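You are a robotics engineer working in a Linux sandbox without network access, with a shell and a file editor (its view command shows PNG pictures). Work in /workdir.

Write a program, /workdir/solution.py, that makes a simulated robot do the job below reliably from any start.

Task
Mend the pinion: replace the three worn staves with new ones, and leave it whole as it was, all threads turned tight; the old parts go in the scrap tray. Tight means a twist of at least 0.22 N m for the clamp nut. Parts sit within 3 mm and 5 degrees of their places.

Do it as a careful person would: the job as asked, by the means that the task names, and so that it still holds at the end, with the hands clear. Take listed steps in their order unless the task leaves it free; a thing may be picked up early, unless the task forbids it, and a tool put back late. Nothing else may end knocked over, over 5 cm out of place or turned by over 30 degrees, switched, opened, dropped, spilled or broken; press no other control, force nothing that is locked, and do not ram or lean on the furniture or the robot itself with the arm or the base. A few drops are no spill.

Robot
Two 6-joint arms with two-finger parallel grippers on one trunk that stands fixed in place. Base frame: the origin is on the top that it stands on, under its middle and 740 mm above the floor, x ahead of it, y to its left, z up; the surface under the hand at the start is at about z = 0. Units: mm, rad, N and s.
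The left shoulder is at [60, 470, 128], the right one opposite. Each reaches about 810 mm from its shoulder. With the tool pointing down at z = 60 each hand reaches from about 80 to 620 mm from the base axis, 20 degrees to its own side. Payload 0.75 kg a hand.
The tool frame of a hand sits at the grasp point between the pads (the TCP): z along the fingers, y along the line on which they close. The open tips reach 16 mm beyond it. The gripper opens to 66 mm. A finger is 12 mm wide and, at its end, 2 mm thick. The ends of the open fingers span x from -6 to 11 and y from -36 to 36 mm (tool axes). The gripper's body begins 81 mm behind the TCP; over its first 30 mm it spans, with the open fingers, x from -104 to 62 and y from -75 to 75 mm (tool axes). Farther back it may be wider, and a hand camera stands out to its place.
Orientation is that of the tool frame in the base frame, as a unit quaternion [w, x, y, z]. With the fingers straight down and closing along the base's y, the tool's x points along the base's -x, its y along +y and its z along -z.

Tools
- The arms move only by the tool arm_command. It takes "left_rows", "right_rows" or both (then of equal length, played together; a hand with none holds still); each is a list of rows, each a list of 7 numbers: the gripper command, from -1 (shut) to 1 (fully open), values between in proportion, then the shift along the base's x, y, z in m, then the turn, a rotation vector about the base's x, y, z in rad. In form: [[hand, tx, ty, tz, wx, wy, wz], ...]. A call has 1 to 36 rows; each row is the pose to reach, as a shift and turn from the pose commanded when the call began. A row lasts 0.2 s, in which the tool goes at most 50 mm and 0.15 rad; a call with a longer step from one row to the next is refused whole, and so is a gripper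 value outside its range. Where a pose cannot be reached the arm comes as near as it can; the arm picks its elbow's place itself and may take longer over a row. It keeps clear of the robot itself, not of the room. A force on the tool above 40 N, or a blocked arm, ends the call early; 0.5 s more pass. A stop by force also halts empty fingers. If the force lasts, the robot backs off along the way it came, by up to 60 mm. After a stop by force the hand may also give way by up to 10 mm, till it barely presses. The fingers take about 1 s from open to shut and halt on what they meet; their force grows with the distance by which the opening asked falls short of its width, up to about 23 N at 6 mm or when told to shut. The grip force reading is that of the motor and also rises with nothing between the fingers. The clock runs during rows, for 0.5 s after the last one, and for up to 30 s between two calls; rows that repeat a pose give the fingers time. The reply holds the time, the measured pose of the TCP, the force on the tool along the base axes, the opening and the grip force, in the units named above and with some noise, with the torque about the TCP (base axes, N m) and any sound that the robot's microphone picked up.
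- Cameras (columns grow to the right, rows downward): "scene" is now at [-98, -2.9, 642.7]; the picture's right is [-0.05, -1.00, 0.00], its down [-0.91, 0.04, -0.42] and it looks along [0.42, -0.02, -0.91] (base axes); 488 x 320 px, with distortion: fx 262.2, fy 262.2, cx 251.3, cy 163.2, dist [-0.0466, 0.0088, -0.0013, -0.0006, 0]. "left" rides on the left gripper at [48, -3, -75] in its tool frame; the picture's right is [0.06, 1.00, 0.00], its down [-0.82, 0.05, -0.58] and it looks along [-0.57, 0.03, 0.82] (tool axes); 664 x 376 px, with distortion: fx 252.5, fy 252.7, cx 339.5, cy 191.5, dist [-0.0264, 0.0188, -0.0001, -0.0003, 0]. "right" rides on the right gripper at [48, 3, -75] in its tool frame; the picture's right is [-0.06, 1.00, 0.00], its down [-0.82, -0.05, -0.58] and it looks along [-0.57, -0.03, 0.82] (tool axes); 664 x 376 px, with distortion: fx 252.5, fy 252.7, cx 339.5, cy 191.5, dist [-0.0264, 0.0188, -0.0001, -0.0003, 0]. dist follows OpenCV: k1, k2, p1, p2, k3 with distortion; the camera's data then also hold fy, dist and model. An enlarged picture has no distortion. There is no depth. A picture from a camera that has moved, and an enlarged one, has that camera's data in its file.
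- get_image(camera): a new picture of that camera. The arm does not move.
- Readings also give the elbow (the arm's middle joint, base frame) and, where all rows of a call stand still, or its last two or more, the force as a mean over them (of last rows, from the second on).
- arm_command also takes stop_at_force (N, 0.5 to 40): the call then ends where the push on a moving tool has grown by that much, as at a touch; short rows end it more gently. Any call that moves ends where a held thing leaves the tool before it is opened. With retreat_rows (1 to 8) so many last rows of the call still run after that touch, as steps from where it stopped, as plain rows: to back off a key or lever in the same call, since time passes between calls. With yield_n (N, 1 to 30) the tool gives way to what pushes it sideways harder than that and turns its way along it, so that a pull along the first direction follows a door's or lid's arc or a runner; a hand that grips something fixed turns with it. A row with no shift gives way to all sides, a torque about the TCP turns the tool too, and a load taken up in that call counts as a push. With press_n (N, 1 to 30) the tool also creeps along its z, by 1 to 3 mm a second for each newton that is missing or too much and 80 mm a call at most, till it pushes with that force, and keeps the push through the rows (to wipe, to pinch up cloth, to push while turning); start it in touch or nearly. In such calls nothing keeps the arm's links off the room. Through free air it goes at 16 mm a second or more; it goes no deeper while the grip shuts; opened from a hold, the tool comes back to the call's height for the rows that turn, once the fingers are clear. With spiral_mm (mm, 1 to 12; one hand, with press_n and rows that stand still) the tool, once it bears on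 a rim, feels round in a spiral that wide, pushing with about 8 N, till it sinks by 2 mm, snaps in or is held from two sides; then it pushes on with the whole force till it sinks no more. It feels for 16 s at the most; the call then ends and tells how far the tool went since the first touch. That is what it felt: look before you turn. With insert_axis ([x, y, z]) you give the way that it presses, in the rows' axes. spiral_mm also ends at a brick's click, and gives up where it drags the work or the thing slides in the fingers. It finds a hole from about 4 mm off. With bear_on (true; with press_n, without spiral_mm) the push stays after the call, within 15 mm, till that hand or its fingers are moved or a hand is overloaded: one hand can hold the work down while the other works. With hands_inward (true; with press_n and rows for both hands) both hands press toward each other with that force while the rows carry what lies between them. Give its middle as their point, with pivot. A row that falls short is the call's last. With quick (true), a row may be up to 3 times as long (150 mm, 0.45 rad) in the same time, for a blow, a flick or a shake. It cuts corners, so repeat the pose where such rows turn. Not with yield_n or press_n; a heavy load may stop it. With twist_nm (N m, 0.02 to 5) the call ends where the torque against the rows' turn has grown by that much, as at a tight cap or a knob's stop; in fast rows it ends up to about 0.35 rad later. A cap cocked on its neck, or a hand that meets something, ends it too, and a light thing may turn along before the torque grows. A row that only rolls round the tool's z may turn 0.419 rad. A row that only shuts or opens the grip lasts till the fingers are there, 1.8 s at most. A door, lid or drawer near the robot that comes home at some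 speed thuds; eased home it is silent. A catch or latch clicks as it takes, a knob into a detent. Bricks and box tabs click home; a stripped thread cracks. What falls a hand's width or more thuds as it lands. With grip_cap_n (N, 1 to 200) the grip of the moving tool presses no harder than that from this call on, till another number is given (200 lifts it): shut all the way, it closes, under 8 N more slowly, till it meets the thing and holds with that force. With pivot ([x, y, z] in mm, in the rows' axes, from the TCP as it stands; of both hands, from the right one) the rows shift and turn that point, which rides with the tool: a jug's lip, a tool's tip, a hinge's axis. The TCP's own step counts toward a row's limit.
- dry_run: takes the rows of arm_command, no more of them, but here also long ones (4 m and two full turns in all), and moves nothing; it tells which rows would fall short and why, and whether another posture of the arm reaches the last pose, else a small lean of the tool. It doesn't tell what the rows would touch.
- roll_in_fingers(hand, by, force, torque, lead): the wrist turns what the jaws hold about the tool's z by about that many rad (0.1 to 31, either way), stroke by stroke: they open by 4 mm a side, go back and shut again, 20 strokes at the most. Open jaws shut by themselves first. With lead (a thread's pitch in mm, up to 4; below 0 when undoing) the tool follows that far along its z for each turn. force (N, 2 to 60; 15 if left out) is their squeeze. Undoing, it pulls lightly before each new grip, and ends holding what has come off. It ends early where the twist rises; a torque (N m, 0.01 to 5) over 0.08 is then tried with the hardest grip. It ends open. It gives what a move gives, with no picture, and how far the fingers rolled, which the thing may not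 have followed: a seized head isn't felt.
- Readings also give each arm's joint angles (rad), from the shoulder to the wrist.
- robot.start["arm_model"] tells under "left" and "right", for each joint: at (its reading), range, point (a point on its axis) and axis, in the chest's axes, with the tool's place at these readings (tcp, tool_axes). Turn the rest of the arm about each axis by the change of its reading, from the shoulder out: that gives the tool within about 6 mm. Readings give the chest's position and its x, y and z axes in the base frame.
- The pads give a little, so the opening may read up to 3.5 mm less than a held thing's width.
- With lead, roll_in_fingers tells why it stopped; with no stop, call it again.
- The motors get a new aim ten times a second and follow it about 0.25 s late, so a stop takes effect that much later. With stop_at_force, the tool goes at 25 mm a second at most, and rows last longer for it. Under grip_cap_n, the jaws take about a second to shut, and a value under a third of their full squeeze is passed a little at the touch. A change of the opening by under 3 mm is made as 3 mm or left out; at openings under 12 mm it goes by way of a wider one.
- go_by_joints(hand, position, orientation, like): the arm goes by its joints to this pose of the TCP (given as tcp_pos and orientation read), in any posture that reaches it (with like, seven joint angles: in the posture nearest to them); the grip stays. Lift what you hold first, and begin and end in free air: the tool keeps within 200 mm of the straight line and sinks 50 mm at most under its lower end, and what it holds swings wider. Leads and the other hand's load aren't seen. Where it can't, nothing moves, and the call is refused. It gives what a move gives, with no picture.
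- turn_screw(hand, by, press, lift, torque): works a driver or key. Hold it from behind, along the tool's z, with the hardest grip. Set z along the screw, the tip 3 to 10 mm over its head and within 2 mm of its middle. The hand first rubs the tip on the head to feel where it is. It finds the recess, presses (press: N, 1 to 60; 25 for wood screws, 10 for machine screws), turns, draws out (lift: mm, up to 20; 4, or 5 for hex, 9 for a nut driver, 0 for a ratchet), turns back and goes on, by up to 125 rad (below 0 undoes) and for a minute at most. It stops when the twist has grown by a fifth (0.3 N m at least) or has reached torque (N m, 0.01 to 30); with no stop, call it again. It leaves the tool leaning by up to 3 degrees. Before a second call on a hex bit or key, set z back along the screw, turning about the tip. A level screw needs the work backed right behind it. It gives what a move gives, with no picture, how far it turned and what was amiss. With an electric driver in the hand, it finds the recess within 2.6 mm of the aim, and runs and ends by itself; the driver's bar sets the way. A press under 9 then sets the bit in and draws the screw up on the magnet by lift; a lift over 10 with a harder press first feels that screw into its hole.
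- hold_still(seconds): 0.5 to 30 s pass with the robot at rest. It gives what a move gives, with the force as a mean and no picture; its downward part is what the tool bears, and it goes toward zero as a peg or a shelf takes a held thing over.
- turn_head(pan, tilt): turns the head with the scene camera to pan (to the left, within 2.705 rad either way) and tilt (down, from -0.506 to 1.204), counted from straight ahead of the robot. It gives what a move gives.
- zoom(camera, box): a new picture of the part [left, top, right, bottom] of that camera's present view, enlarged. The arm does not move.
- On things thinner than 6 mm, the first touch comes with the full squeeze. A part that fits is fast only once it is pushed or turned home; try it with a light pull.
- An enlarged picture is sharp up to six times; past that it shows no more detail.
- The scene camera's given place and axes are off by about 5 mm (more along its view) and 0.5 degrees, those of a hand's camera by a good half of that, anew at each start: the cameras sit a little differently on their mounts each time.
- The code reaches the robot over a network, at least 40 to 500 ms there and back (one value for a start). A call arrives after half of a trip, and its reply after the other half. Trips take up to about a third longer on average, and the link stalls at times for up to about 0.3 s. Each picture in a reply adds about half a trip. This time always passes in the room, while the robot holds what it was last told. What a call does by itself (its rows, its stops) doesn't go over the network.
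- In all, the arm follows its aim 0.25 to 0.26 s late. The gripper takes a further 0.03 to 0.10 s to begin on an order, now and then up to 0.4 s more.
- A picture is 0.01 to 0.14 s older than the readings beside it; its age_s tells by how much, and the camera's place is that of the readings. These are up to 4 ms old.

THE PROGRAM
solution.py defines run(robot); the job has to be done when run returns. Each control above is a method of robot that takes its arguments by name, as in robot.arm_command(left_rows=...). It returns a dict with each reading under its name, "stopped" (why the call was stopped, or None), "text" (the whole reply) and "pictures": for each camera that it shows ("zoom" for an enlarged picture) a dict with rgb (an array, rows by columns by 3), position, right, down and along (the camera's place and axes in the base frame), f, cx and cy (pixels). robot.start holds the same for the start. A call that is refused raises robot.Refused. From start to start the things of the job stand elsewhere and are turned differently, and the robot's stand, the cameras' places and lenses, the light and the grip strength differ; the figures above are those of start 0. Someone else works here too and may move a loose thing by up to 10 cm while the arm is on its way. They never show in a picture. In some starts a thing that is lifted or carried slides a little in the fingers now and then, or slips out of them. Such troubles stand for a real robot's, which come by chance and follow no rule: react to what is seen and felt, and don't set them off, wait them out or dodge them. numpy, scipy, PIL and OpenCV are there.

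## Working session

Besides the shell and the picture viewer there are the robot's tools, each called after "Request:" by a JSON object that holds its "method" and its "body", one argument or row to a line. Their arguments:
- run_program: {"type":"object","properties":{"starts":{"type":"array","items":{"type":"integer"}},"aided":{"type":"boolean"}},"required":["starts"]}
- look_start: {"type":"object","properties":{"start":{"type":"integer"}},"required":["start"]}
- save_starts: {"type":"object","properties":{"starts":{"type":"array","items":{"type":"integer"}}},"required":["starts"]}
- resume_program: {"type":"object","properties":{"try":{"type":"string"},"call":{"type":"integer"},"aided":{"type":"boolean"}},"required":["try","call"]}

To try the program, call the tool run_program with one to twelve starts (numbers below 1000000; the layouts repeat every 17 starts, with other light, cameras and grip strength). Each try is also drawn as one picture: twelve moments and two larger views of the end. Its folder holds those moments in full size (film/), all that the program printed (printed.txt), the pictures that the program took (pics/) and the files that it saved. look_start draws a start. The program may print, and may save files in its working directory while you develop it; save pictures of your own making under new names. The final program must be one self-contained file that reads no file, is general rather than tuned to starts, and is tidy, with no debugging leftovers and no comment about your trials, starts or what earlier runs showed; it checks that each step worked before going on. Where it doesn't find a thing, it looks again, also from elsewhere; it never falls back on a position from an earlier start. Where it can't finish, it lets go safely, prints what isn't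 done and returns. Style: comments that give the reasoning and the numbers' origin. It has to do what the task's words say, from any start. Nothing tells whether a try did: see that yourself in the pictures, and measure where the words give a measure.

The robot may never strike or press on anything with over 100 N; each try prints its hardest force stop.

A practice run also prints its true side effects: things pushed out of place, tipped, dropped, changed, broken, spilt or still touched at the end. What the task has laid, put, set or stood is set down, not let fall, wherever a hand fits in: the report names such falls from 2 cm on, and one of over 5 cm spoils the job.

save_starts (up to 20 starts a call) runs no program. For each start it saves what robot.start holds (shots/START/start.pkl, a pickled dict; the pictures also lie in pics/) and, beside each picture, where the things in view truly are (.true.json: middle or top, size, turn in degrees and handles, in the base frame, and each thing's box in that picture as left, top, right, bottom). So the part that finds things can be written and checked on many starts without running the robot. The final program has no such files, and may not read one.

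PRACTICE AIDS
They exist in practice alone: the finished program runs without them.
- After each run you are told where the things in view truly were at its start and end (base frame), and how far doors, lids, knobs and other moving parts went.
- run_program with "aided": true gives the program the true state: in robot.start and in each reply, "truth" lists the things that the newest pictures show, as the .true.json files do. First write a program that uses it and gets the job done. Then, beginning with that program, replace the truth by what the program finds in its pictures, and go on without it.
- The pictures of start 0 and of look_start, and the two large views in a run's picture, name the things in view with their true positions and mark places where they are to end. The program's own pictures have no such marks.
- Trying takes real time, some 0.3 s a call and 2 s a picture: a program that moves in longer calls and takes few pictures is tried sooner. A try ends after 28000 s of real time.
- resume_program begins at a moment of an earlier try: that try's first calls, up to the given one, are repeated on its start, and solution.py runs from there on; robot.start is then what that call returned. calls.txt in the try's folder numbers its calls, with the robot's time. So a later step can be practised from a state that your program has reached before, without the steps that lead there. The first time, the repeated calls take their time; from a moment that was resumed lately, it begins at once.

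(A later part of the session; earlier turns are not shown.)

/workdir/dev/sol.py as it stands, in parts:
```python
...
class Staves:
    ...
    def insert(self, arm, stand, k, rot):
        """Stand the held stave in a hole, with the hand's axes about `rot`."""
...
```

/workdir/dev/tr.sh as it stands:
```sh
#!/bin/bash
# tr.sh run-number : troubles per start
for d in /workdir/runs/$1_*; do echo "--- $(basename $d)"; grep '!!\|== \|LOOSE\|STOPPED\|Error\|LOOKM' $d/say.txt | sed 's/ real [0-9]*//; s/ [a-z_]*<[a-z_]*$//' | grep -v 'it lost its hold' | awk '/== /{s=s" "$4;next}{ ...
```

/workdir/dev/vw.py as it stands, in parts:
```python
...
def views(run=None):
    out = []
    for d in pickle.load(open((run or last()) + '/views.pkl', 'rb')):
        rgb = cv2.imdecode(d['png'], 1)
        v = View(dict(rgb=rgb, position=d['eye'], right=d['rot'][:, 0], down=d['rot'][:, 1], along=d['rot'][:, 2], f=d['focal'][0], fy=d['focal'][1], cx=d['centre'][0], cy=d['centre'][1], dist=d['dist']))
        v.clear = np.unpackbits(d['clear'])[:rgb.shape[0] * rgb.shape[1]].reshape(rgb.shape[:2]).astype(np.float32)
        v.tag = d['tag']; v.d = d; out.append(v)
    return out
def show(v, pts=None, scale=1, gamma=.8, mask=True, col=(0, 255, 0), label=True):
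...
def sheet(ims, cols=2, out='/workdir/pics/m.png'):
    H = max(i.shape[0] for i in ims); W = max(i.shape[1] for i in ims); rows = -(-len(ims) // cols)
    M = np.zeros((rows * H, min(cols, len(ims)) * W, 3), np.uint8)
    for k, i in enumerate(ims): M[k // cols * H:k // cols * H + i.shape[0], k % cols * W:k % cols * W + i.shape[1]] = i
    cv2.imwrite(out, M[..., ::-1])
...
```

Request:
{"method": "run_program", "body": {
  "starts": [1,16,4,0]
}}

```text
start 1: the program ran to its end; ended at 1095 s after 401 calls; force stops 0; side effects: none; picture: runs/046_start1/film.png
truly, at the start (base frame, mm): pale stave middle [245.0, -60.0, 76.0], turned -90.0 degrees; pale stave middle [402.0, 280.0, 54.0], turned -108.0 degrees; pale stave middle [280.0, 25.0, 76.0], turned -90.0 degrees; pale stave middle [384.0, 223.0, 54.0], turned -108.0 degrees; pale stave middle [210.0, 25.0, 76.0], turned -90.0 degrees; pale stave middle [365.0, 166.0, 54.0], turned -108.0 degrees; pale stave middle [210.0, -45.0, 76.0], turned -90.0 degrees; top disc middle [245.0, -10.0, 133.0], turned -90.0 degrees; clamp nut middle [245.0, -10.0, 165.0], turned -90.0 degrees; worn stave middle [280.0, -45.0, 76.0], turned -90.0 degrees; worn stave middle [245.0, 40.0, 76.0], turned -90.0 degrees; worn stave middle [195.0, -10.0, 76.0], turned -90.0 degrees; scrap top [218.0, -265.0, 4.0], turned -106.0 degrees; scrap tray middle [218.0, -265.0, 18.0], turned -106.0 degrees; stave rack middle [384.0, 223.0, 8.0], turned -108.0 degrees; lantern leaflet middle [510.0, -273.0, 133.0], turned -101.0 degrees
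truly, at the end (base frame, mm): pale stave middle [245.0, -60.0, 76.0], turned -90.0 degrees; pale stave middle [402.0, 280.0, 54.0], turned -108.0 degrees; pale stave middle [295.0, -10.0, 76.0], turned -90.0 degrees; pale stave middle [280.0, 25.0, 76.0], turned -90.0 degrees; pale stave middle [384.0, 223.0, 54.0], turned -108.0 degrees; pale stave middle [210.0, 25.0, 76.0], turned -90.0 degrees; pale stave middle [365.0, 166.0, 54.0], turned -108.0 degrees; pale stave middle [210.0, -45.0, 76.0], turned -90.0 degrees; top disc middle [39.0, -191.0, 19.0], turned -67.0 degrees; clamp nut middle [306.0, -98.0, 18.0], turned 23.0 degrees; worn stave middle [280.0, -45.0, 76.0], turned -90.0 degrees; worn stave middle [245.0, 40.0, 76.0], turned -90.0 degrees; worn stave middle [195.0, -10.0, 76.0], turned -90.0 degrees; scrap top [218.0, -265.0, 4.0], turned -106.0 degrees; lantern leaflet middle [510.0, -273.0, 133.0], turned -101.0 degrees; scrap tray middle [218.0, -265.0, 18.0], turned -106.0 degrees
n NUT something is in the way of the right hand

start 16: the program ran to its end; ended at 1364 s after 542 calls; force stops 0; side effects: none; picture: runs/046_start16/film.png
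truly, at the start (base frame, mm): pale stave middle [295.0, -110.0, 76.0], turned -90.0 degrees; pale stave middle [181.0, 290.0, 54.0], turned -80.0 degrees; pale stave middle [330.0, -25.0, 76.0], turned -90.0 degrees; pale stave middle [191.0, 230.0, 54.0], turned -80.0 degrees; pale stave middle [260.0, -25.0, 76.0], turned -90.0 degrees; pale stave middle [202.0, 171.0, 54.0], turned -80.0 degrees; pale stave middle [260.0, -95.0, 76.0], turned -90.0 degrees; top disc middle [295.0, -60.0, 133.0], turned -90.0 degrees; clamp nut middle [295.0, -60.0, 165.0], turned -90.0 degrees; worn stave middle [330.0, -95.0, 76.0], turned -90.0 degrees; worn stave middle [295.0, -10.0, 76.0], turned -90.0 degrees; worn stave middle [245.0, -60.0, 76.0], turned -90.0 degrees; scrap top [227.0, -260.0, 4.0], turned -126.0 degrees; scrap tray middle [227.0, -260.0, 18.0], turned -126.0 degrees; lantern leaflet middle [545.0, -263.0, 133.0], turned -86.0 degrees; stave rack middle [191.0, 230.0, 8.0], turned -80.0 degrees
truly, at the end (base frame, mm): pale stave middle [295.0, -110.0, 76.0], turned -90.0 degrees; pale stave middle [181.0, 290.0, 54.0], turned -80.0 degrees; pale stave middle [345.0, -60.0, 76.0], turned -90.0 degrees; pale stave middle [330.0, -25.0, 76.0], turned -90.0 degrees; pale stave middle [191.0, 230.0, 54.0], turned -80.0 degrees; pale stave middle [260.0, -25.0, 76.0], turned -90.0 degrees; pale stave middle [202.0, 171.0, 54.0], turned -80.0 degrees; pale stave middle [260.0, -95.0, 76.0], turned -90.0 degrees; top disc middle [39.0, -176.0, 19.0], turned -67.0 degrees; clamp nut middle [233.0, -135.0, 19.0], turned 155.0 degrees; worn stave middle [330.0, -95.0, 76.0], turned -90.0 degrees; worn stave middle [295.0, -10.0, 76.0], turned -90.0 degrees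; worn stave middle [245.0, -60.0, 76.0], turned -91.0 degrees; scrap top [224.0, -257.0, 4.0], turned -125.0 degrees; scrap tray middle [224.0, -257.0, 18.0], turned -125.0 degrees; lantern leaflet middle [545.0, -263.0, 133.0], turned -86.0 degrees
n n n n NUT the hand finds no room at the nut

start 4: the program ran to its end; ended at 1277 s after 533 calls; force stops 0; side effects: none; picture: runs/046_start4/film.png
truly, at the start (base frame, mm): pale stave middle [245.0, -10.0, 76.0], turned -90.0 degrees; pale stave middle [375.0, 271.0, 54.0], turned -59.0 degrees; pale stave middle [280.0, 75.0, 76.0], turned -90.0 degrees; pale stave middle [407.0, 220.0, 54.0], turned -59.0 degrees; pale stave middle [210.0, 75.0, 76.0], turned -90.0 degrees; pale stave middle [438.0, 168.0, 54.0], turned -59.0 degrees; pale stave middle [210.0, 5.0, 76.0], turned -90.0 degrees; top disc middle [245.0, 40.0, 133.0], turned -90.0 degrees; clamp nut middle [245.0, 40.0, 165.0], turned -90.0 degrees; worn stave middle [280.0, 5.0, 76.0], turned -90.0 degrees; worn stave middle [245.0, 90.0, 76.0], turned -90.0 degrees; worn stave middle [195.0, 40.0, 76.0], turned -90.0 degrees; scrap top [289.0, -172.0, 4.0], turned -59.0 degrees; scrap tray middle [289.0, -172.0, 18.0], turned -59.0 degrees; stave rack middle [407.0, 220.0, 8.0], turned -59.0 degrees; lantern leaflet middle [536.0, -228.0, 133.0], turned -100.0 degrees
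truly, at the end (base frame, mm): pale stave middle [245.0, -10.0, 76.0], turned -90.0 degrees; pale stave middle [375.0, 271.0, 54.0], turned -59.0 degrees; pale stave middle [295.0, 40.0, 76.0], turned -90.0 degrees; pale stave middle [280.0, 75.0, 76.0], turned -90.0 degrees; pale stave middle [407.0, 220.0, 54.0], turned -59.0 degrees; pale stave middle [210.0, 75.0, 76.0], turned -90.0 degrees; pale stave middle [438.0, 168.0, 54.0], turned -59.0 degrees; pale stave middle [210.0, 5.0, 76.0], turned -90.0 degrees; top disc middle [115.0, 220.0, 19.0], turned -98.0 degrees; clamp nut middle [258.0, 344.0, 13.0], turned 96.0 degrees; worn stave middle [280.0, 5.0, 76.0], turned -90.0 degrees; worn stave middle [245.0, 90.0, 76.0], turned -90.0 degrees; worn stave middle [195.0, 40.0, 76.0], turned -90.0 degrees; scrap top [289.0, -172.0, 4.0], turned -59.0 degrees; lantern leaflet middle [536.0, -228.0, 133.0], turned -100.0 degrees; scrap tray middle [289.0, -172.0, 18.0], turned -59.0 degrees
n n n n n n

start 0: the program ran to its end; ended at 963 s after 354 calls; force stops 0; side effects: none; picture: runs/046_start0/film.png
truly, at the start (base frame, mm): pale stave middle [298.0, 333.0, 54.0], turned -94.0 degrees; pale stave middle [230.0, 75.0, 76.0], turned -90.0 degrees; pale stave middle [294.0, 273.0, 54.0], turned -94.0 degrees; pale stave middle [160.0, 75.0, 76.0], turned -90.0 degrees; pale stave middle [290.0, 213.0, 54.0], turned -94.0 degrees; pale stave middle [160.0, 5.0, 76.0], turned -90.0 degrees; top disc middle [195.0, 40.0, 133.0], turned -90.0 degrees; clamp nut middle [195.0, 40.0, 165.0], turned -90.0 degrees; worn stave middle [145.0, 40.0, 76.0], turned -90.0 degrees; scrap top [234.0, -188.0, 4.0], turned -118.0 degrees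; stave rack middle [294.0, 273.0, 8.0], turned -94.0 degrees; lantern leaflet middle [459.0, -210.0, 133.0], turned -90.0 degrees; scrap tray middle [234.0, -188.0, 18.0], turned -118.0 degrees
truly, at the end (base frame, mm): pale stave middle [195.0, -10.0, 76.0], turned -90.0 degrees; pale stave middle [298.0, 333.0, 54.0], turned -94.0 degrees; pale stave middle [245.0, 40.0, 76.0], turned -91.0 degrees; pale stave middle [231.0, 75.0, 76.0], turned -90.0 degrees; pale stave middle [294.0, 273.0, 54.0], turned -94.0 degrees; pale stave middle [159.0, 75.0, 76.0], turned -90.0 degrees; pale stave middle [290.0, 213.0, 54.0], turned -94.0 degrees; pale stave middle [160.0, 4.0, 76.0], turned -90.0 degrees; top disc middle [118.0, 246.0, 19.0], turned -95.0 degrees; clamp nut middle [260.0, 115.0, 18.0], turned 82.0 degrees; worn stave middle [230.0, 5.0, 76.0], turned -90.0 degrees; worn stave middle [195.0, 90.0, 76.0], turned -91.0 degrees; worn stave middle [145.0, 40.0, 76.0], turned -90.0 degrees; scrap top [234.0, -188.0, 4.0], turned -118.0 degrees; stave rack middle [294.0, 273.0, 8.0], turned -94.0 degrees; lantern leaflet middle [459.0, -210.0, 133.0], turned -90.0 degrees
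n NUT the nut was not found
```

```bash
cd /workdir && dev/tr.sh 046; for s in 1 16 0; do echo "#### $s"; grep -n 'GRIP\|!!\|FIT see_nut' runs/046_start$s/say.txt | tail -28 | cut -c1-210; done
```

```text
--- 046_start0
 == survey nut_off take_nut
[149 393s] !! SLIP nut 38 [229.  56. 230.]
 == nut_off take_nut
[206 541s] !! SLIP nut 100 [263. 113. 228.]
 == nut_off
[228 602s] !! Mishap the left arm was stopped: a pose was out of reach
[264 698s] !! Mishap the left arm was stopped: a pose was out of reach
[327 890s] !! Trouble the nut was not found
 == disc_off
--- 046_start1
 == survey nut_off take_nut
[136 351s] !! SLIP nut 108 [311. -93. 228.]
 == nut_off take_nut
[201 504s] !! SLIP nut 92 [293. -86. 227.]
 == nut_off
[233 590s] !! Mishap something is in the way of the right hand
[251 650s] !! Mishap something is in the way of the right hand
[268 699s] !! Mishap the fingers shut to 33 mm, not to 36
[281 739s] !! Mishap something is in the way of the right hand
[296 786s] !! Mishap something is in the way of the right hand
[313 837s] !! Mishap something is in the way of the right hand
[328 885s] !! Mishap something is in the way of the right hand
[342 933s] !! Mishap something is in the way of the right hand
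[355 976s] !! Mishap something is in the way of the right hand
[371 1022s] !! Mishap something is in the way of the right hand
 == disc_off
--- 046_start16
 == survey nut_off take_nut
[152 396s] !! SLIP nut 23 [300. -84. 227.]
 == nut_off take_nut
[216 549s] !! SLIP nut 16 [296. -80. 229.]
 == nut_off take_nut
[265 672s] !! SLIP nut 103 [ 309. -160.  227.]
 == nut_off take_nut
[338 858s] !! Mishap regrip
[354 904s] !! SLIP nut 21 [296. -84. 228.]
 == nut_off take_nut
[445 1120s] !! Mishap regrip
[474 1192s] !! Mishap regrip
[488 1232s] !! SLIP nut 19 [294. -83. 228.]
 == nut_off
[511 1288s] !! Trouble the hand finds no room at the nut
 == disc_off
--- 046_start4
 == survey nut_off take_nut
[142 371s] !! SLIP nut 47 [241.  81. 226.]
 == nut_off take_nut
[206 516s] !! SLIP nut 50 [240.  83. 230.]
 == nut_off take_nut
[270 667s] !! SLIP nut 23 [222.  48. 226.]
 == nut_off take_nut
[336 820s] !! SLIP nut 69 [238. 102. 226.]
 == nut_off take_nut
[390 954s] !! SLIP nut 50 [245.  83. 225.]
 == nut_off take_nut
[455 1104s] !! SLIP nut 51 [238.  84. 226.]
 == nut_off disc_off
#### 1
421:[339 920s] GRIP pick_up<<genexpr> right [300.07 -99.43   6.44] side -72.58 lean 41.41 room -0.21
424:[342 933s] !! Mishap something is in the way of the right hand lower<_g
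428:[347 945s] FIT see_nut<find_nut [283.62 -93.55  -1.22] moved [-14.91   1.37   0.71] [-0.33 -0.08 28.73] share 0.29 n 97
429:[347 945s] FIT see_nut<find_nut [283.31 -93.08  -3.01] moved [-15.22   1.84  -1.09] [-0.87 -0.33 28.86] share 0.31 n 104
430:[347 945s] FIT see_nut<find_nut [278.03 -96.43  -1.9 ] moved [-20.5   -1.52   0.03] [-0.24  1.04 11.85] share 0.29 n 90
431:[347 945s] FIT see_nut<find_nut [294.94 -95.16  -0.95] moved [-3.59 -0.24  0.98] [ 14.62   1.61 -90.52] share 0.59 n 140
432:[347 945s] FIT see_nut<find_nut [298.08 -94.43  -2.46] moved [-0.45  0.49 -0.53] [  -3.64    8.06 -161.56] share 0.70 n 156
439:[352 962s] FIT see_nut<find_nut [296.99 -95.59   0.91] moved [-1.09 -1.16  3.37] [1.01 1.32 8.81] share 0.27 n 91
440:[352 962s] FIT see_nut<find_nut [297.7  -96.22   3.51] moved [-0.38 -1.79  5.97] [3.52 5.26 9.96] share 0.32 n 102
441:[352 962s] FIT see_nut<find_nut [289.22 -88.9   -3.45] moved [-8.86  5.53 -0.99] [  -1.63   -4.09 -131.05] share 0.32 n 82
442:[352 962s] FIT see_nut<find_nut [294.68 -95.65  -0.42] moved [-3.39 -1.22  2.04] [  -0.82   -6.73 -112.09] share 0.58 n 147
443:[352 962s] FIT see_nut<find_nut [298.49 -95.21  -2.5 ] moved [ 0.42 -0.78 -0.04] [  -1.74    2.72 -161.06] share 0.64 n 145
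444:[352 962s] GRIP pick_up<<genexpr> right [303.41 -99.27  16.29] side -128.37 lean 26.71 room 1.77
447:[355 976s] !! Mishap something is in the way of the right hand lower<_g
451:[360 987s] FIT see_nut<find_nut [300.61 -91.6   -4.79] moved [ 5.92  4.05 -4.37] [ 0.85 -1.07 17.41] share 0.33 n 109
452:[360 987s] FIT see_nut<find_nut [300.41 -91.73  -5.01] moved [ 5.73  3.92 -4.6 ] [ 1.76 -2.87 17.6 ] share 0.35 n 113
453:[360 987s] FIT see_nut<find_nut [290.43 -88.01  -2.67] moved [-4.26  7.64 -2.25] [  -0.64   -2.09 -129.4 ] share 0.30 n 89
454:[360 987s] FIT see_nut<find_nut [296.47 -90.55  -4.04] moved [ 1.79  5.11 -3.63] [  -9.79   -9.16 -166.16] share 0.40 n 100
455:[360 987s] FIT see_nut<find_nut [298.73 -93.16  -5.89] moved [ 4.05  2.49 -5.47] [   0.15    6.59 -161.85] share 0.49 n 118
462:[365 1002s] FIT see_nut<find_nut [294.44 -94.6   -6.19] moved [-4.3  -1.44 -0.3 ] [0.92 0.03 8.56] share 0.28 n 95
463:[365 1002s] FIT see_nut<find_nut [281.81 -93.83  -2.79] moved [-16.93  -0.67   3.1 ] [ 0.67 -5.83 15.65] share 0.30 n 101
464:[365 1002s] FIT see_nut<find_nut [298.91 -80.21 -12.1 ] moved [ 0.18 12.95 -6.21] [ -2.78   2.11 170.59] share 0.28 n 82
465:[365 1002s] FIT see_nut<find_nut [298.91 -90.45  -2.96] moved [0.18 2.71 2.93] [  2.47   4.5  178.33] share 0.41 n 103
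466:[365 1002s] FIT see_nut<find_nut [298.12 -94.76  -2.29] moved [-0.62 -1.6   3.6 ] [  -3.68    5.02 -161.11] share 0.66 n 152
467:[365 1002s] GRIP pick_up<<genexpr> right [301.09 -98.61  16.28] side -9.23 lean 39.51 room 5.85
470:[371 1022s] !! Mishap something is in the way of the right hand lower<_g
480:[379 1042s] GRIP pick_up<take_disc right [246.34  -7.2  149.49] side -150.33 lean -0.13 room 99.83
487:[385 1059s] GRIP set_down<disc_off right [  41.4  -189.85   35.09] side -126.01 lean 0.07 room 39.78
#### 16
490:[494 1241s] FIT see_nut<find_nut [292.33 -66.54 167.22] moved [-3.88 -4.77 -6.78] [ 7.05 -0.35 69.38] share 0.42 n 99
491:[494 1241s] FIT see_nut<find_nut [286.69 -65.56 170.16] moved [-9.52 -3.8  -3.84] [   2.72    0.88 -138.58] share 0.32 n 77
494:[498 1250s] FIT see_nut<spot_nut [ 218.38 -146.91  174.23] moved [ 3.16 -7.14  0.23] [ -1.55   0.38 170.68] share 0.34 n 113
495:[498 1250s] FIT see_nut<spot_nut [ 218.33 -146.85  174.34] moved [ 3.11 -7.08  0.34] [ -3.61  -1.75 170.78] share 0.32 n 105
496:[498 1250s] FIT see_nut<spot_nut [ 232.4  -147.81  173.48] moved [17.19 -8.04 -0.52] [-1.07  2.83 -2.17] share 0.31 n 94
497:[498 1250s] FIT see_nut<spot_nut [ 206.1  -124.62  173.19] moved [-9.11 15.15 -0.81] [ -6.39  -1.16 -80.37] share 0.38 n 114
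498:[498 1250s] FIT see_nut<spot_nut [ 225.74 -160.41  174.25] moved [ 10.53 -20.64   0.25] [ -2.51   0.26 -51.43] share 0.33 n 84
500:[500 1257s] FIT see_nut<spot_nut [ 231.08 -134.16  171.62] moved [15.86  5.61 -2.38] [ -0.93   0.68 100.01] share 0.23 n 76
501:[500 1257s] FIT see_nut<spot_nut [ 235.77 -145.85  176.83] moved [20.56 -6.08  2.83] [ 3.25 -1.41 60.52] share 0.25 n 79
502:[500 1257s] FIT see_nut<spot_nut [ 232.29 -141.41  171.26] moved [17.08 -1.64 -2.74] [  1.34   2.72 -58.71] share 0.23 n 73
503:[500 1257s] FIT see_nut<spot_nut [ 232.02 -140.7   173.9 ] moved [16.81 -0.93 -0.1 ] [ -4.15  -0.38 -81.19] share 0.32 n 95
504:[500 1257s] FIT see_nut<spot_nut [ 235.37 -158.9   169.74] moved [ 20.16 -19.13  -4.26] [   1.33   -7.53 -139.08] share 0.32 n 75
509:[506 1274s] FIT see_nut<spot_nut [ 232.99 -136.92   12.79] moved [-5.01  4.08  0.79] [ -0.84  -0.41 160.12] share 0.37 n 122
510:[506 1274s] FIT see_nut<spot_nut [ 233.21 -136.79   12.09] moved [-4.79  4.21  0.09] [ -2.69  -0.24 159.74] share 0.36 n 120
511:[506 1274s] FIT see_nut<spot_nut [ 242.14 -119.8    13.75] moved [ 4.14 21.2   1.75] [  4.37   0.95 -98.72] share 0.25 n 79
512:[506 1274s] FIT see_nut<spot_nut [ 239.6  -133.22    2.93] moved [ 1.6   7.78 -9.07] [ -6.73   9.98 169.85] share 0.50 n 126
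513:[506 1274s] FIT see_nut<spot_nut [ 241.08 -137.32   -1.36] moved [  3.08   3.68 -13.36] [ 0.23 -9.17 50.46] share 0.58 n 140
520:[511 1288s] FIT see_nut<find_nut [ 241.17 -137.72   -5.68] moved [ 0.08 -0.41 -4.32] [ -0.34   0.02 169.18] share 0.30 n 103
521:[511 1288s] FIT see_nut<find_nut [ 241.24 -137.7    -5.42] moved [ 0.16 -0.38 -4.06] [  1.02  -0.18 169.05] share 0.30 n 102
522:[511 1288s] FIT see_nut<find_nut [ 249.06 -135.      5.28] moved [7.97 2.32 6.64] [-2.16 -0.33 20.81] share 0.31 n 91
523:[511 1288s] FIT see_nut<find_nut [ 243.85 -140.97   -5.59] moved [ 2.77 -3.65 -4.23] [ 7.91  5.31 60.58] share 0.45 n 106
524:[511 1288s] FIT see_nut<find_nut [ 240.43 -139.25   -3.55] moved [-0.65 -1.94 -2.19] [ -0.13  -5.74 -10.51] share 0.52 n 124
525:[511 1288s] GRIP pick_up<<genexpr> right None
526:[511 1288s] GRIP pick_up<<genexpr> right None
527:[511 1288s] GRIP pick_up<<genexpr> right None
528:[511 1288s] !! Trouble the hand finds no room at the nut take_nut<nut_off
538:[518 1306s] GRIP pick_up<take_disc right [298.96 -60.06 149.8 ] side -151.02 lean 0.01 room 88.23
545:[526 1327s] GRIP set_down<disc_off right [  41.8  -177.53   36.97] side -126.14 lean 0.05 room 33.33
#### 0
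363:[307 820s] FIT see_nut<spot_nut [262.2  120.63  13.14] moved [13.26 -0.24  1.14] [ 0.72  0.51 81.36] share 0.26 n 84
364:[307 820s] FIT see_nut<spot_nut [262.9  119.25  10.4 ] moved [13.96 -1.61 -1.6 ] [ 5.07  7.12 79.74] share 0.31 n 101
365:[307 820s] FIT see_nut<spot_nut [233.73 102.88  10.26] moved [-15.21 -17.99  -1.74] [ -8.11  -0.48 162.73] share 0.24 n 76
366:[307 820s] FIT see_nut<spot_nut [250.13 124.75   2.75] moved [ 1.19  3.88 -9.25] [  2.82  -1.39 -90.03] share 0.35 n 106
367:[307 820s] FIT see_nut<spot_nut [256.09 125.8   10.53] moved [ 7.15  4.93 -1.47] [ 1.4   2.78 19.34] share 0.28 n 73
370:[312 839s] FIT see_nut<spot_nut [168.45 111.58  12.83] moved [-14.92  20.49   0.83] [ 1.05 -0.37 19.97] share 0.21 n 72
371:[312 839s] FIT see_nut<spot_nut [168.52 111.58  12.32] moved [-14.85  20.49   0.32] [ 1.65 -0.61 20.  ] share 0.21 n 71
372:[312 839s] FIT see_nut<spot_nut [174.42 112.05  11.24] moved [-8.95 20.96 -0.76] [   1.75    3.68 -160.2 ] share 0.22 n 68
373:[312 839s] FIT see_nut<spot_nut [169.51  98.66  11.92] moved [-13.86   7.57  -0.08] [  -1.9    -2.71 -172.1 ] share 0.26 n 71
374:[312 839s] FIT see_nut<spot_nut [167.66 100.66  13.38] moved [-15.71   9.57   1.38] [ 1.81 -0.98 20.48] share 0.26 n 61
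376:[315 851s] FIT see_nut<spot_nut [174.06 110.97   9.7 ] moved [-9.31 19.88 -2.3 ] [0.16 0.06 9.07] share 0.17 n 57
377:[315 851s] FIT see_nut<spot_nut [186.71 111.98  11.63] moved [ 3.34 20.89 -0.37] [ -0.46  -1.71 168.34] share 0.16 n 53
378:[315 851s] FIT see_nut<spot_nut [176.98 107.06   7.13] moved [-6.39 15.97 -4.87] [  3.34  -7.13 170.87] share 0.24 n 77
379:[315 851s] FIT see_nut<spot_nut [166.08 111.81   9.62] moved [-17.29  20.72  -2.38] [ 1.09 -6.48 11.64] share 0.21 n 49
380:[315 851s] FIT see_nut<spot_nut [171.56 112.43  17.52] moved [-11.81  21.34   5.52] [ -4.55   3.73 162.21] share 0.21 n 55
385:[324 877s] FIT see_nut<spot_nut [ 219.61 -312.64   12.77] moved [ 20.61 -15.64   0.77] [ 0.63  0.49 91.38] share 0.20 n 63
386:[324 877s] FIT see_nut<spot_nut [ 220.   -313.01   12.53] moved [ 21.   -16.01   0.53] [ 2.07  2.65 90.36] share 0.22 n 67
387:[324 877s] FIT see_nut<spot_nut [ 215.61 -316.62   12.38] moved [ 16.61 -19.62   0.38] [ -2.91  -0.12 -90.61] share 0.28 n 70
388:[324 877s] FIT see_nut<spot_nut [ 208.59 -287.68    8.05] moved [ 9.59  9.32 -3.95] [-2.63  1.19 99.34] share 0.20 n 50
389:[324 877s] FIT see_nut<spot_nut [ 203.08 -287.77   13.21] moved [4.08 9.23 1.21] [  2.83   0.46 -53.  ] share 0.17 n 44
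391:[327 890s] FIT see_nut<spot_nut [ 218.76 -282.93   11.22] moved [19.76 14.07 -0.78] [  0.66  -0.65 118.67] share 0.20 n 66
392:[327 890s] FIT see_nut<spot_nut [ 218.7  -282.99   10.96] moved [19.7  14.01 -1.04] [ -1.64  -1.97 119.13] share 0.22 n 71
393:[327 890s] FIT see_nut<spot_nut [ 220.13 -277.63    9.47] moved [21.13 19.37 -2.53] [-10.48   1.46 162.07] share 0.22 n 66
394:[327 890s] FIT see_nut<spot_nut [ 216.95 -277.29    9.33] moved [17.95 19.71 -2.67] [ -4.75   0.59 162.37] share 0.26 n 78
395:[327 890s] FIT see_nut<spot_nut [ 213.93 -284.37   10.34] moved [14.93 12.63 -1.66] [ -7.18  -0.73 159.55] share 0.22 n 56
396:[327 890s] !! Trouble the nut was not found find_nut<nut_off
406:[336 916s] GRIP pick_up<take_disc left [195.47  42.24 149.57] side 150.33 lean 0.03 room 66.83
413:[343 936s] GRIP set_down<disc_off left [116.95 248.22  35.55] side 143.49 lean 0.21 room 39.83
```

```bash
cd /workdir && cat dev/vw.py | head -40; grep -n 'FIT see_nut\|!!\|STOPPED\|TEXT' runs/046_start0/say.txt | sed -n '/SLIP nut 100/,$p' | head -60 | cut -c1-220
```

```text
import sys, glob, pickle
sys.path.insert(0, '/workdir/dev')
from sol import *
np.set_printoptions(linewidth=200, suppress=True, precision=2)
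def last(k=-1): return sorted(glob.glob('/workdir/runs/*'))[k]
def views(run=None):
    out = []
    for d in pickle.load(open((run or last()) + '/views.pkl', 'rb')):
        rgb = cv2.imdecode(d['png'], 1)
        v = View(dict(rgb=rgb, position=d['eye'], right=d['rot'][:, 0], down=d['rot'][:, 1], along=d['rot'][:, 2], f=d['focal'][0], fy=d['focal'][1], cx=d['centre'][0], cy=d['centre'][1], dist=d['dist']))
        v.clear = np.unpackbits(d['clear'])[:rgb.shape[0] * rgb.shape[1]].reshape(rgb.shape[:2]).astype(np.float32)
        v.tag = d['tag']; v.d = d; out.append(v)
    return out
def show(v, pts=None, scale=1, gamma=.8, mask=True, col=(0, 255, 0), label=True):
    im = (255 * (v.rgb / 255) ** gamma).astype(np.uint8)
    if mask:
        e = cv2.morphologyEx((v.clear > .5).astype(np.uint8), cv2.MORPH_GRADIENT, np.ones((2, 2))) > 0; im[e] = (0, 160, 255)
    im = cv2.resize(im, None, fx=scale, fy=scale, interpolation=cv2.INTER_CUBIC if scale > 1 else cv2.INTER_AREA)
    if pts is not None:
        if pts.ndim == 3: pts = pts[:, 0]
        for u in v.pixels(pts):
            if np.all(np.abs(u) < 5000): cv2.circle(im, tuple(int(((x + .5) * scale - .5) * 16) for x in u), 12, col, -1, cv2.LINE_AA, 4)
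    if label and hasattr(v, 'tag'): cv2.putText(im, f"{v.tag} {v.d['call']}", (4, 14), 0, .5, (255, 255, 255), 1, cv2.LINE_AA)
    return im
def sheet(ims, cols=2, out='/workdir/pics/m.png'):
    H = max(i.shape[0] for i in ims); W = max(i.shape[1] for i in ims); rows = -(-len(ims) // cols)
    M = np.zeros((rows * H, min(cols, len(ims)) * W, 3), np.uint8)
    for k, i in enumerate(ims): M[k // cols * H:k // cols * H + i.shape[0], k % cols * W:k % cols * W + i.shape[1]] = i
    cv2.imwrite(out, M[..., ::-1])
def load_state(path):
    import sol
    class U(pickle.Unpickler):
        def persistent_load(s, i): return None if i == 'robot' else getattr(sol, i[4:])
    return U(open(path, 'rb')).load()
if __name__ == '__main__':
    # vw.py run cols scale tagprefix...
    run = last() if sys.argv[1] == '-' else sys.argv[1]
    V = [v for v in views(run) if len(sys.argv) < 5 or any(v.tag.startswith(t) or str(v.d['call']) == t for t in sys.argv[4:])]
    sheet([show(v, v.d.get('pts'), float(sys.argv[3])) for v in V], int(sys.argv[2])); print([(v.tag, v.d['call']) for v in V])
218:[206 541s] !! SLIP nut 100 [263. 113. 228.]
224:[212 550s] FIT see_nut<find_nut [187.38  46.9  178.67] moved [-5.03  2.41  4.67] [ -2.48  -3.03 129.84] share 0.41 n 137
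225:[212 550s] FIT see_nut<find_nut [187.38  47.35 177.89] moved [-5.03  2.86  3.89] [-2.11 -3.71 22.55] share 0.44 n 140
226:[212 550s] FIT see_nut<find_nut [187.16  44.5  171.61] moved [-5.24  0.   -2.39] [ 0.89 -5.57 18.98] share 0.28 n 81
227:[212 550s] FIT see_nut<find_nut [185.61  43.87 165.65] moved [-6.8  -0.63 -8.35] [4.55 0.37 6.02] share 0.44 n 110
228:[212 550s] FIT see_nut<find_nut [183.82  50.22 169.25] moved [-8.59  5.73 -4.75] [ -0.82   1.74 -90.02] share 0.34 n 82
231:[216 561s] FIT see_nut<spot_nut [264.15 -40.76 174.12] moved [ 11.74 -10.26   0.12] [-0.2   0.66 87.97] share 0.15 n 48
232:[216 561s] FIT see_nut<spot_nut [264.11 -36.32 174.95] moved [11.7  -5.82  0.95] [ 4.22 -0.65 92.1 ] share 0.15 n 50
233:[216 561s] FIT see_nut<spot_nut [263.43 -13.98 173.08] moved [11.02 16.53 -0.92] [ -5.1    1.18 -90.87] share 0.46 n 139
234:[216 561s] FIT see_nut<spot_nut [278.56 -34.69 166.28] moved [26.15 -4.19 -7.72] [  6.31  -3.59 -79.15] share 0.30 n 91
235:[216 561s] FIT see_nut<spot_nut [269.85 -29.2  178.12] moved [17.44  1.3   4.12] [   0.65    0.85 -128.64] share 0.24 n 61
237:[218 568s] FIT see_nut<spot_nut [264.69 -45.91 176.56] moved [ 12.29 -15.4    2.56] [  1.03   1.08 101.61] share 0.13 n 42
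238:[218 568s] FIT see_nut<spot_nut [273.17 -48.64 174.03] moved [ 20.76 -18.13   0.03] [  4.7   -0.39 102.02] share 0.18 n 57
239:[218 568s] FIT see_nut<spot_nut [264.91 -51.06 175.23] moved [ 12.51 -20.56   1.23] [-11.18  -0.93 -93.61] share 0.37 n 88
240:[218 568s] FIT see_nut<spot_nut [263.24 -34.37 171.58] moved [10.83 -3.86 -2.42] [  0.82   1.86 122.08] share 0.22 n 50
241:[218 568s] FIT see_nut<spot_nut [235.58 -52.25 174.  ] moved [-16.83 -21.75   0.  ] [ -3.46   0.42 -60.64] share 0.21 n 42
247:[226 589s] FIT see_nut<spot_nut [253.97 116.74   8.31] moved [  3.97 -12.26  -3.69] [ -0.85   1.04 102.55] share 0.28 n 97
248:[226 589s] FIT see_nut<spot_nut [255.64 119.47  15.23] moved [ 5.64 -9.53  3.23] [ 5.56  0.63 83.29] share 0.34 n 117
249:[226 589s] FIT see_nut<spot_nut [239.43 106.12   7.66] moved [-10.57 -22.88  -4.34] [ 1.47 -0.98 88.41] share 0.26 n 79
250:[226 589s] FIT see_nut<spot_nut [247.89 106.9    9.97] moved [ -2.11 -22.1   -2.03] [  4.65   0.72 108.63] share 0.32 n 90
251:[226 589s] FIT see_nut<spot_nut [240.13 117.5    9.92] moved [ -9.87 -11.5   -2.08] [  2.86  -1.36 -57.25] share 0.28 n 69
252:[228 602s] TEXT arm_command ["left hand out of reach, approached as far as the arm can: row 9 (row 9: the arm can't take that pose from this posture; short by 8.0 mm and 0.052 rad)"]
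253:[228 602s] !! Mishap the left arm was stopped: a pose was out of reach play<follow
257:[235 617s] FIT see_nut<find_nut [188.07  46.9  178.61] moved [-4.34  2.4   4.61] [ -1.58  -2.46 130.07] share 0.38 n 127
258:[235 617s] FIT see_nut<find_nut [187.73  46.91 177.8 ] moved [-4.68  2.41  3.8 ] [ 0.73 -4.99  2.98] share 0.44 n 138
259:[235 617s] FIT see_nut<find_nut [174.28  52.92 171.99] moved [-18.13   8.43  -2.01] [   7.57    2.58 -169.72] share 0.29 n 83
260:[235 617s] FIT see_nut<find_nut [189.35  50.53 165.05] moved [-3.05  6.04 -8.95] [ -3.1   13.91 133.4 ] share 0.51 n 122
261:[235 617s] FIT see_nut<find_nut [185.94  48.64 164.33] moved [-6.47  4.15 -9.67] [  3.65   2.24 -39.28] share 0.36 n 87
264:[239 627s] FIT see_nut<spot_nut [186.67 119.74 174.42] moved [-11.74  -5.76   0.42] [  0.02  -1.1  159.14] share 0.23 n 75
265:[239 627s] FIT see_nut<spot_nut [180.28 120.   175.05] moved [-18.13  -5.5    1.05] [  0.93   0.19 170.97] share 0.26 n 78
266:[239 627s] FIT see_nut<spot_nut [185.75 135.71 169.34] moved [-12.66  10.21  -4.66] [   0.23    0.32 -161.21] share 0.27 n 81
267:[239 627s] FIT see_nut<spot_nut [194.18 146.55 172.71] moved [-4.23 21.05 -1.29] [  -2.93   -1.71 -110.6 ] share 0.27 n 78
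268:[239 627s] FIT see_nut<spot_nut [198.54 144.76 177.75] moved [ 0.13 19.27  3.75] [ -3.95   1.44 -79.71] share 0.30 n 74
270:[241 634s] FIT see_nut<spot_nut [211.75 125.63 173.13] moved [13.35  0.13 -0.87] [ 0.02  0.02 89.08] share 0.28 n 91
271:[241 634s] FIT see_nut<spot_nut [211.89 125.48 173.2 ] moved [13.49 -0.02 -0.8 ] [-1.31 -3.37 89.45] share 0.31 n 101
272:[241 634s] FIT see_nut<spot_nut [196.95 126.13 173.09] moved [-1.46  0.63 -0.91] [ -0.99   2.77 -80.47] share 0.31 n 95
273:[241 634s] FIT see_nut<spot_nut [218.8  140.89 170.18] moved [20.39 15.39 -3.82] [ 0.58 -0.14 19.54] share 0.31 n 90
274:[241 634s] FIT see_nut<spot_nut [207.52 133.41 174.32] moved [9.11 7.92 0.32] [  0.69   2.97 -88.26] share 0.26 n 65
282:[254 663s] FIT see_nut<spot_nut [205.76 139.87 142.53] moved [-4.65 20.37  1.53] [  0.49   0.01 100.49] share 0.26 n 85
283:[254 663s] FIT see_nut<spot_nut [205.82 139.98 142.56] moved [-4.58 20.48  1.56] [  2.98  -3.27 101.52] share 0.27 n 88
284:[254 663s] FIT see_nut<spot_nut [196.69 132.77 139.4 ] moved [-13.72  13.28  -1.6 ] [  -0.62   -1.68 -170.77] share 0.29 n 81
285:[254 663s] FIT see_nut<spot_nut [205.51 136.71 141.59] moved [-4.9  17.21  0.59] [ -0.3    2.59 -60.18] share 0.27 n 78
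286:[254 663s] FIT see_nut<spot_nut [227.38 122.15 143.05] moved [16.98  2.66  2.05] [  3.4    2.52 -19.01] share 0.29 n 69
288:[256 670s] FIT see_nut<spot_nut [215.08 127.05 140.06] moved [ 4.67  7.56 -0.94] [ -0.4    0.08 110.28] share 0.28 n 88
289:[256 670s] FIT see_nut<spot_nut [222.01 124.7  137.23] moved [11.6   5.2  -3.77] [  6.51  -3.55 102.34] share 0.31 n 100
290:[256 670s] FIT see_nut<spot_nut [207.15 129.14 142.48] moved [-3.26  9.65  1.48] [ -2.12   0.02 -89.12] share 0.30 n 91
291:[256 670s] FIT see_nut<spot_nut [218.38 122.65 140.8 ] moved [ 7.98  3.15 -0.2 ] [   2.27   -2.9  -159.94] share 0.33 n 81
292:[256 670s] FIT see_nut<spot_nut [218.59 129.01 140.22] moved [ 8.18  9.52 -0.78] [ -0.49  -0.08 -69.86] share 0.31 n 75
296:[262 685s] FIT see_nut<spot_nut [255.78 120.11  13.79] moved [ 3.83 -3.76  1.79] [  0.57  -1.03 161.58] share 0.28 n 97
297:[262 685s] FIT see_nut<spot_nut [255.86 120.13  14.24] moved [ 3.91 -3.74  2.24] [  3.11  -1.59 161.45] share 0.27 n 92
298:[262 685s] FIT see_nut<spot_nut [255.08 117.56  13.09] moved [ 3.13 -6.31  1.09] [-2.42  1.07 49.14] share 0.29 n 80
299:[262 685s] FIT see_nut<spot_nut [248.41 129.09   8.6 ] moved [-3.54  5.22 -3.4 ] [  -2.21   -2.1  -152.29] share 0.33 n 97
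300:[262 685s] FIT see_nut<spot_nut [251.99 120.09  14.37] moved [ 0.04 -3.78  2.37] [ 0.36 -2.05  0.29] share 0.38 n 92
301:[264 698s] TEXT arm_command ["left hand out of reach, approached as far as the arm can: row 5 (row 5: the arm can't take that pose from this posture; short by 15.0 mm and 0.035 rad)"]
302:[264 698s] !! Mishap the left arm was stopped: a pose was out of reach play<follow
306:[271 713s] FIT see_nut<find_nut [188.11  47.44 178.69] moved [-4.29  2.94  4.69] [-0.52 -0.76 12.76] share 0.39 n 123
307:[271 713s] FIT see_nut<find_nut [187.41  46.91 177.24] moved [-5.    2.42  3.24] [-3.14 -6.02 71.92] share 0.43 n 135
308:[271 713s] FIT see_nut<find_nut [187.58  44.28 170.35] moved [-4.82 -0.21 -3.65] [-0.28 -2.53 19.87] share 0.28 n 80
309:[271 713s] FIT see_nut<find_nut [185.76  44.03 164.9 ] moved [-6.64 -0.46 -9.1 ] [ 5.43 -1.29 -0.94] share 0.45 n 113
310:[271 713s] FIT see_nut<find_nut [186.47  47.57 163.93] moved [ -5.93   3.07 -10.07] [-0.82 -3.55  0.9 ] share 0.37 n 80
```

```bash
cd /workdir && cat > /tmp/v.py <<'EOF'
import sys; sys.path.insert(0,'/workdir/dev')
from vw import *
ims=[]
for s,calls in ((0,(226,262,307)),(1,(230,265,365)),(16,(506,511))):
    V=views(f'/workdir/runs/046_start{s}')
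    print(s,[(v.tag,v.d['call']) for v in V if v.d['call']>200 and v.tag=='see_nut'])
    for c in calls:
        v=min((v for v in V if v.tag=='see_nut'),key=lambda v:abs(v.d['call']-c))
        ims.append(show(v,None,0.7))
sheet(ims,3)
EOF
python3 /tmp/v.py
```

```text
0 [('see_nut', 212), ('see_nut', 216), ('see_nut', 218), ('see_nut', 226), ('see_nut', 235), ('see_nut', 239), ('see_nut', 241), ('see_nut', 254), ('see_nut', 256), ('see_nut', 262), ('see_nut', 271), ('see_nut', 275), ('see_nut', 277), ('see_nut', 290), ('see_nut', 292), ('see_nut', 296), ('see_nut', 299), ('see_nut', 304), ('see_nut', 307), ('see_nut', 312), ('see_nut', 315), ('see_nut', 324), ('see_nut', 327)]
1 [('see_nut', 207), ('see_nut', 211), ('see_nut', 213), ('see_nut', 219), ('see_nut', 221), ('see_nut', 226), ('see_nut', 239), ('see_nut', 243), ('see_nut', 248), ('see_nut', 256), ('see_nut', 261), ('see_nut', 273), ('see_nut', 278), ('see_nut', 286), ('see_nut', 291), ('see_nut', 302), ('see_nut', 307), ('see_nut', 319), ('see_nut', 324), ('see_nut', 334), ('see_nut', 339), ('see_nut', 347), ('see_nut', 352), ('see_nut', 360), ('see_nut', 365)]
16 [('see_nut', 208), ('see_nut', 222), ('see_nut', 230), ('see_nut', 235), ('see_nut', 256), ('see_nut', 271), ('see_nut', 275), ('see_nut', 277), ('see_nut', 283), ('see_nut', 288), ('see_nut', 316), ('see_nut', 343), ('see_nut', 360), ('see_nut', 382), ('see_nut', 388), ('see_nut', 414), ('see_nut', 450), ('see_nut', 479), ('see_nut', 494), ('see_nut', 498), ('see_nut', 500), ('see_nut', 506), ('see_nut', 511)]
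```

View /workdir/pics/m.png

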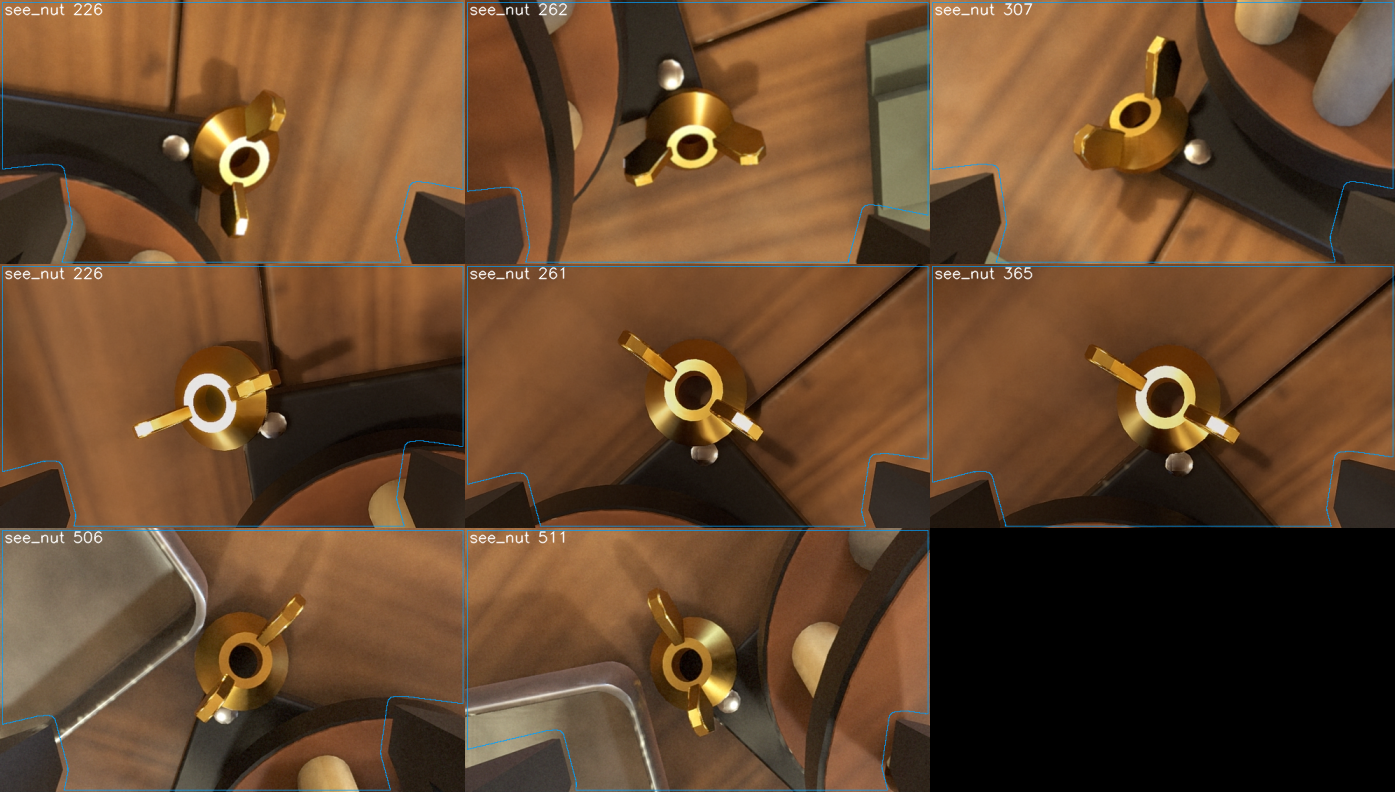

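```bash
cd /workdir && sed -n 195,300p dev/src/10_view.py
```

```text
    """

    def __init__(self, views, shape, pos, rot, doubt, reach):
        doubt = np.array(doubt, float)
        self.pos, self.rot = pos, rot
        # Pixels within which an edge counts as met: the outlines are only true to some 0.3 mm, and the places of
        # several views to 1 mm.
        scale = views[0].scale(self.pos)
        near = max(0.9, scale * (0.3 if len(views) == 1 else 1.3))
        for stage in (1.0, 0.6, 0.35, 0.2, 0.0, 0.0):
            width = max(2 * near, stage * reach * scale)
            rows, offsets, found = map(np.concatenate, zip(*(self.measure(view, shape, width) for view in views)))
            rows = rows * doubt
            away = np.r_[self.pos - pos, rotvec(self.rot @ rot.T)] / doubt
            step = np.zeros(6)
            for narrow in (2, 3, 4, 6):     # ever less weight for edges that belong to something else
                # Edges are good to 0.15 px, but neighbours err alike, so each is counted as 0.5 px.
                weights = found / (1 + ((offsets - rows @ step) * narrow / width) ** 2) ** 2 / 0.5 ** 2
                normal = (rows.T * weights) @ rows + np.eye(6)
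                step = np.linalg.solve(normal, (rows.T * weights) @ offsets - away)
            self.pos, self.rot = self.pos + (step * doubt)[:3], turn((step * doubt)[3:]) @ self.rot
        self.count = int(np.sum(found & (np.abs(offsets - rows @ step) < near)))
        self.share = self.count / max(len(found), 1)

    def measure(self, view, shape, reach):
        edges = posed(view, shape, self.pos, self.rot)
        edges = edges[sample(view.clear, view.pixels(edges[:, 0])) > 0.5]
        uv, across = in_picture(view, edges)
        offsets, found = nearest_edges(view, uv, across, edges[:, 3], reach)
        by_shift = np.stack([np.sum((view.pixels(edges[:, 0] + 0.01 * a) - uv) * across, 1) / 0.01
                             for a in (X, Y, Z)], 1)
        rows = np.hstack([by_shift, np.cross(edges[:, 0] - self.pos, by_shift)])
        return rows, offsets, found


def posed(view, shape, pos, rot):
    """The unhidden part of a shape's outline, in the view's frame."""
    edges, hidden = shape(rot.T @ (view.eye - pos))
    edges = edges[~hidden].copy()
    edges[:, :3] = edges[:, :3] @ rot.T
    edges[:, 0] += pos
    return edges


def about(shape, point):
    """The same shape, told about another of its points."""
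    def moved(eye):
        edges, hidden = shape(eye + point)
        return edges - [point, ORIGIN, ORIGIN, ORIGIN], hidden
    return moved


def edge_maps(view, colour, slack):
    """For 16 directions, how well an edge across which `colour` fades that way shows within `slack` pixels."""
    logs = np.log(view.soft)
    by_u, by_v = (cv2.Sobel(logs, -1, *order, scale=-1 / 4) for order in ((1, 0), (0, 1)))
    if colour.any():
        by_u, by_v = by_u @ colour.astype(np.float32), by_v @ colour.astype(np.float32)
    slopes = [np.float32(np.cos(a)) * by_u + np.float32(np.sin(a)) * by_v for a in np.arange(16) * np.pi / 8]
    if not colour.any():
        slopes = [np.sqrt(np.mean(slope ** 2, 2)) for slope in slopes[:8]] * 2
    spot = cv2.getStructuringElement(cv2.MORPH_ELLIPSE, (2 * int(slack) + 1,) * 2)
    # Capped, so that a few very sharp edges can't outvote many faint ones.
    maps = [np.clip(slopes[i] - 1.5 * np.abs(slopes[i - 4]), 0, 0.12) * view.clear for i in range(16)]
    return np.array([cv2.GaussianBlur(cv2.dilate(m, spot), (0, 0), slack / 2) for m in maps])


def locate(view, shape, pos, rot, doubt, reach, angles=(0.0,), axis=Z, across=(X, Y)):
    """The best Fit of a shape up to `reach` mm `across` from `pos`, and turned about `axis` by one of `angles`."""
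    step = max(1.5, reach / 16)
    steps = np.arange(-int(reach / step), int(reach / step) + 1) * step
    shifts = steps[:, None, None] * across[0] + steps[:, None] * across[1]
    maps, scores = {}, []
    for angle in angles:
        edges = posed(view, shape, pos, turn(angle * axis) @ rot)
        edges = edges[::1 + len(edges) // 150]
        way = np.round(bearing(in_picture(view, edges)[1].T) * 8 / np.pi).astype(int) % 16
        uv = np.clip(view.pixels(edges[:, 0] + shifts[:, :, None]) + 0.5, 0, np.array(view.clear.shape[::-1]) - 1)
        uv, score = uv.astype(int), 0
        for colour in set(map(tuple, edges[:, 3])):
            if colour not in maps:
                maps[colour] = edge_maps(view, np.array(colour), max(1.0, 0.7 * step * view.scale(pos)))
            own = np.all(edges[:, 3] == colour, 1)
            score = score + maps[colour][way[own], uv[:, :, own, 1], uv[:, :, own, 0]].sum(2) / len(edges)
        scores.append(score)
    scores = np.array(scores)
    peaks = sorted(map(tuple, np.argwhere(scores == ndimage.maximum_filter(scores, 3))), key=lambda p: -scores[p])
    return max((Fit([view], shape, pos + shifts[i, j], turn(angles[k] * axis) @ rot, doubt, 1.5 * step)
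                for k, i, j in peaks[:6]), key=lambda fit: fit.count)


class Plan:
    """A view redrawn as a map of the level `z` around `middle`, `half` mm each way, `step` mm to the cell."""

    def __init__(self, view, middle, half, z, step=2.0):
        self.step = step
        x, y = (middle[i] + np.arange(-half[i], half[i] + step / 2, step) for i in (0, 1))
        self.points = np.stack(np.broadcast_arrays(x[:, None], y, float(z)), -1)
        uv = view.pixels(self.points)
        self.known = sample(view.clear, uv) > 0.5
        self.logs = np.log(sample(view.soft, uv)).astype(np.float32)

    def unlike_wood(self):
        """0 for the bench, rising to 1 for what is grey or green. Red over green doesn't change in a shadow."""
        redness = self.logs[..., 0] - self.logs[..., 1]
        wood = np.percentile(redness[self.known], 65)       # most of any view is bench, and that is the reddest
```

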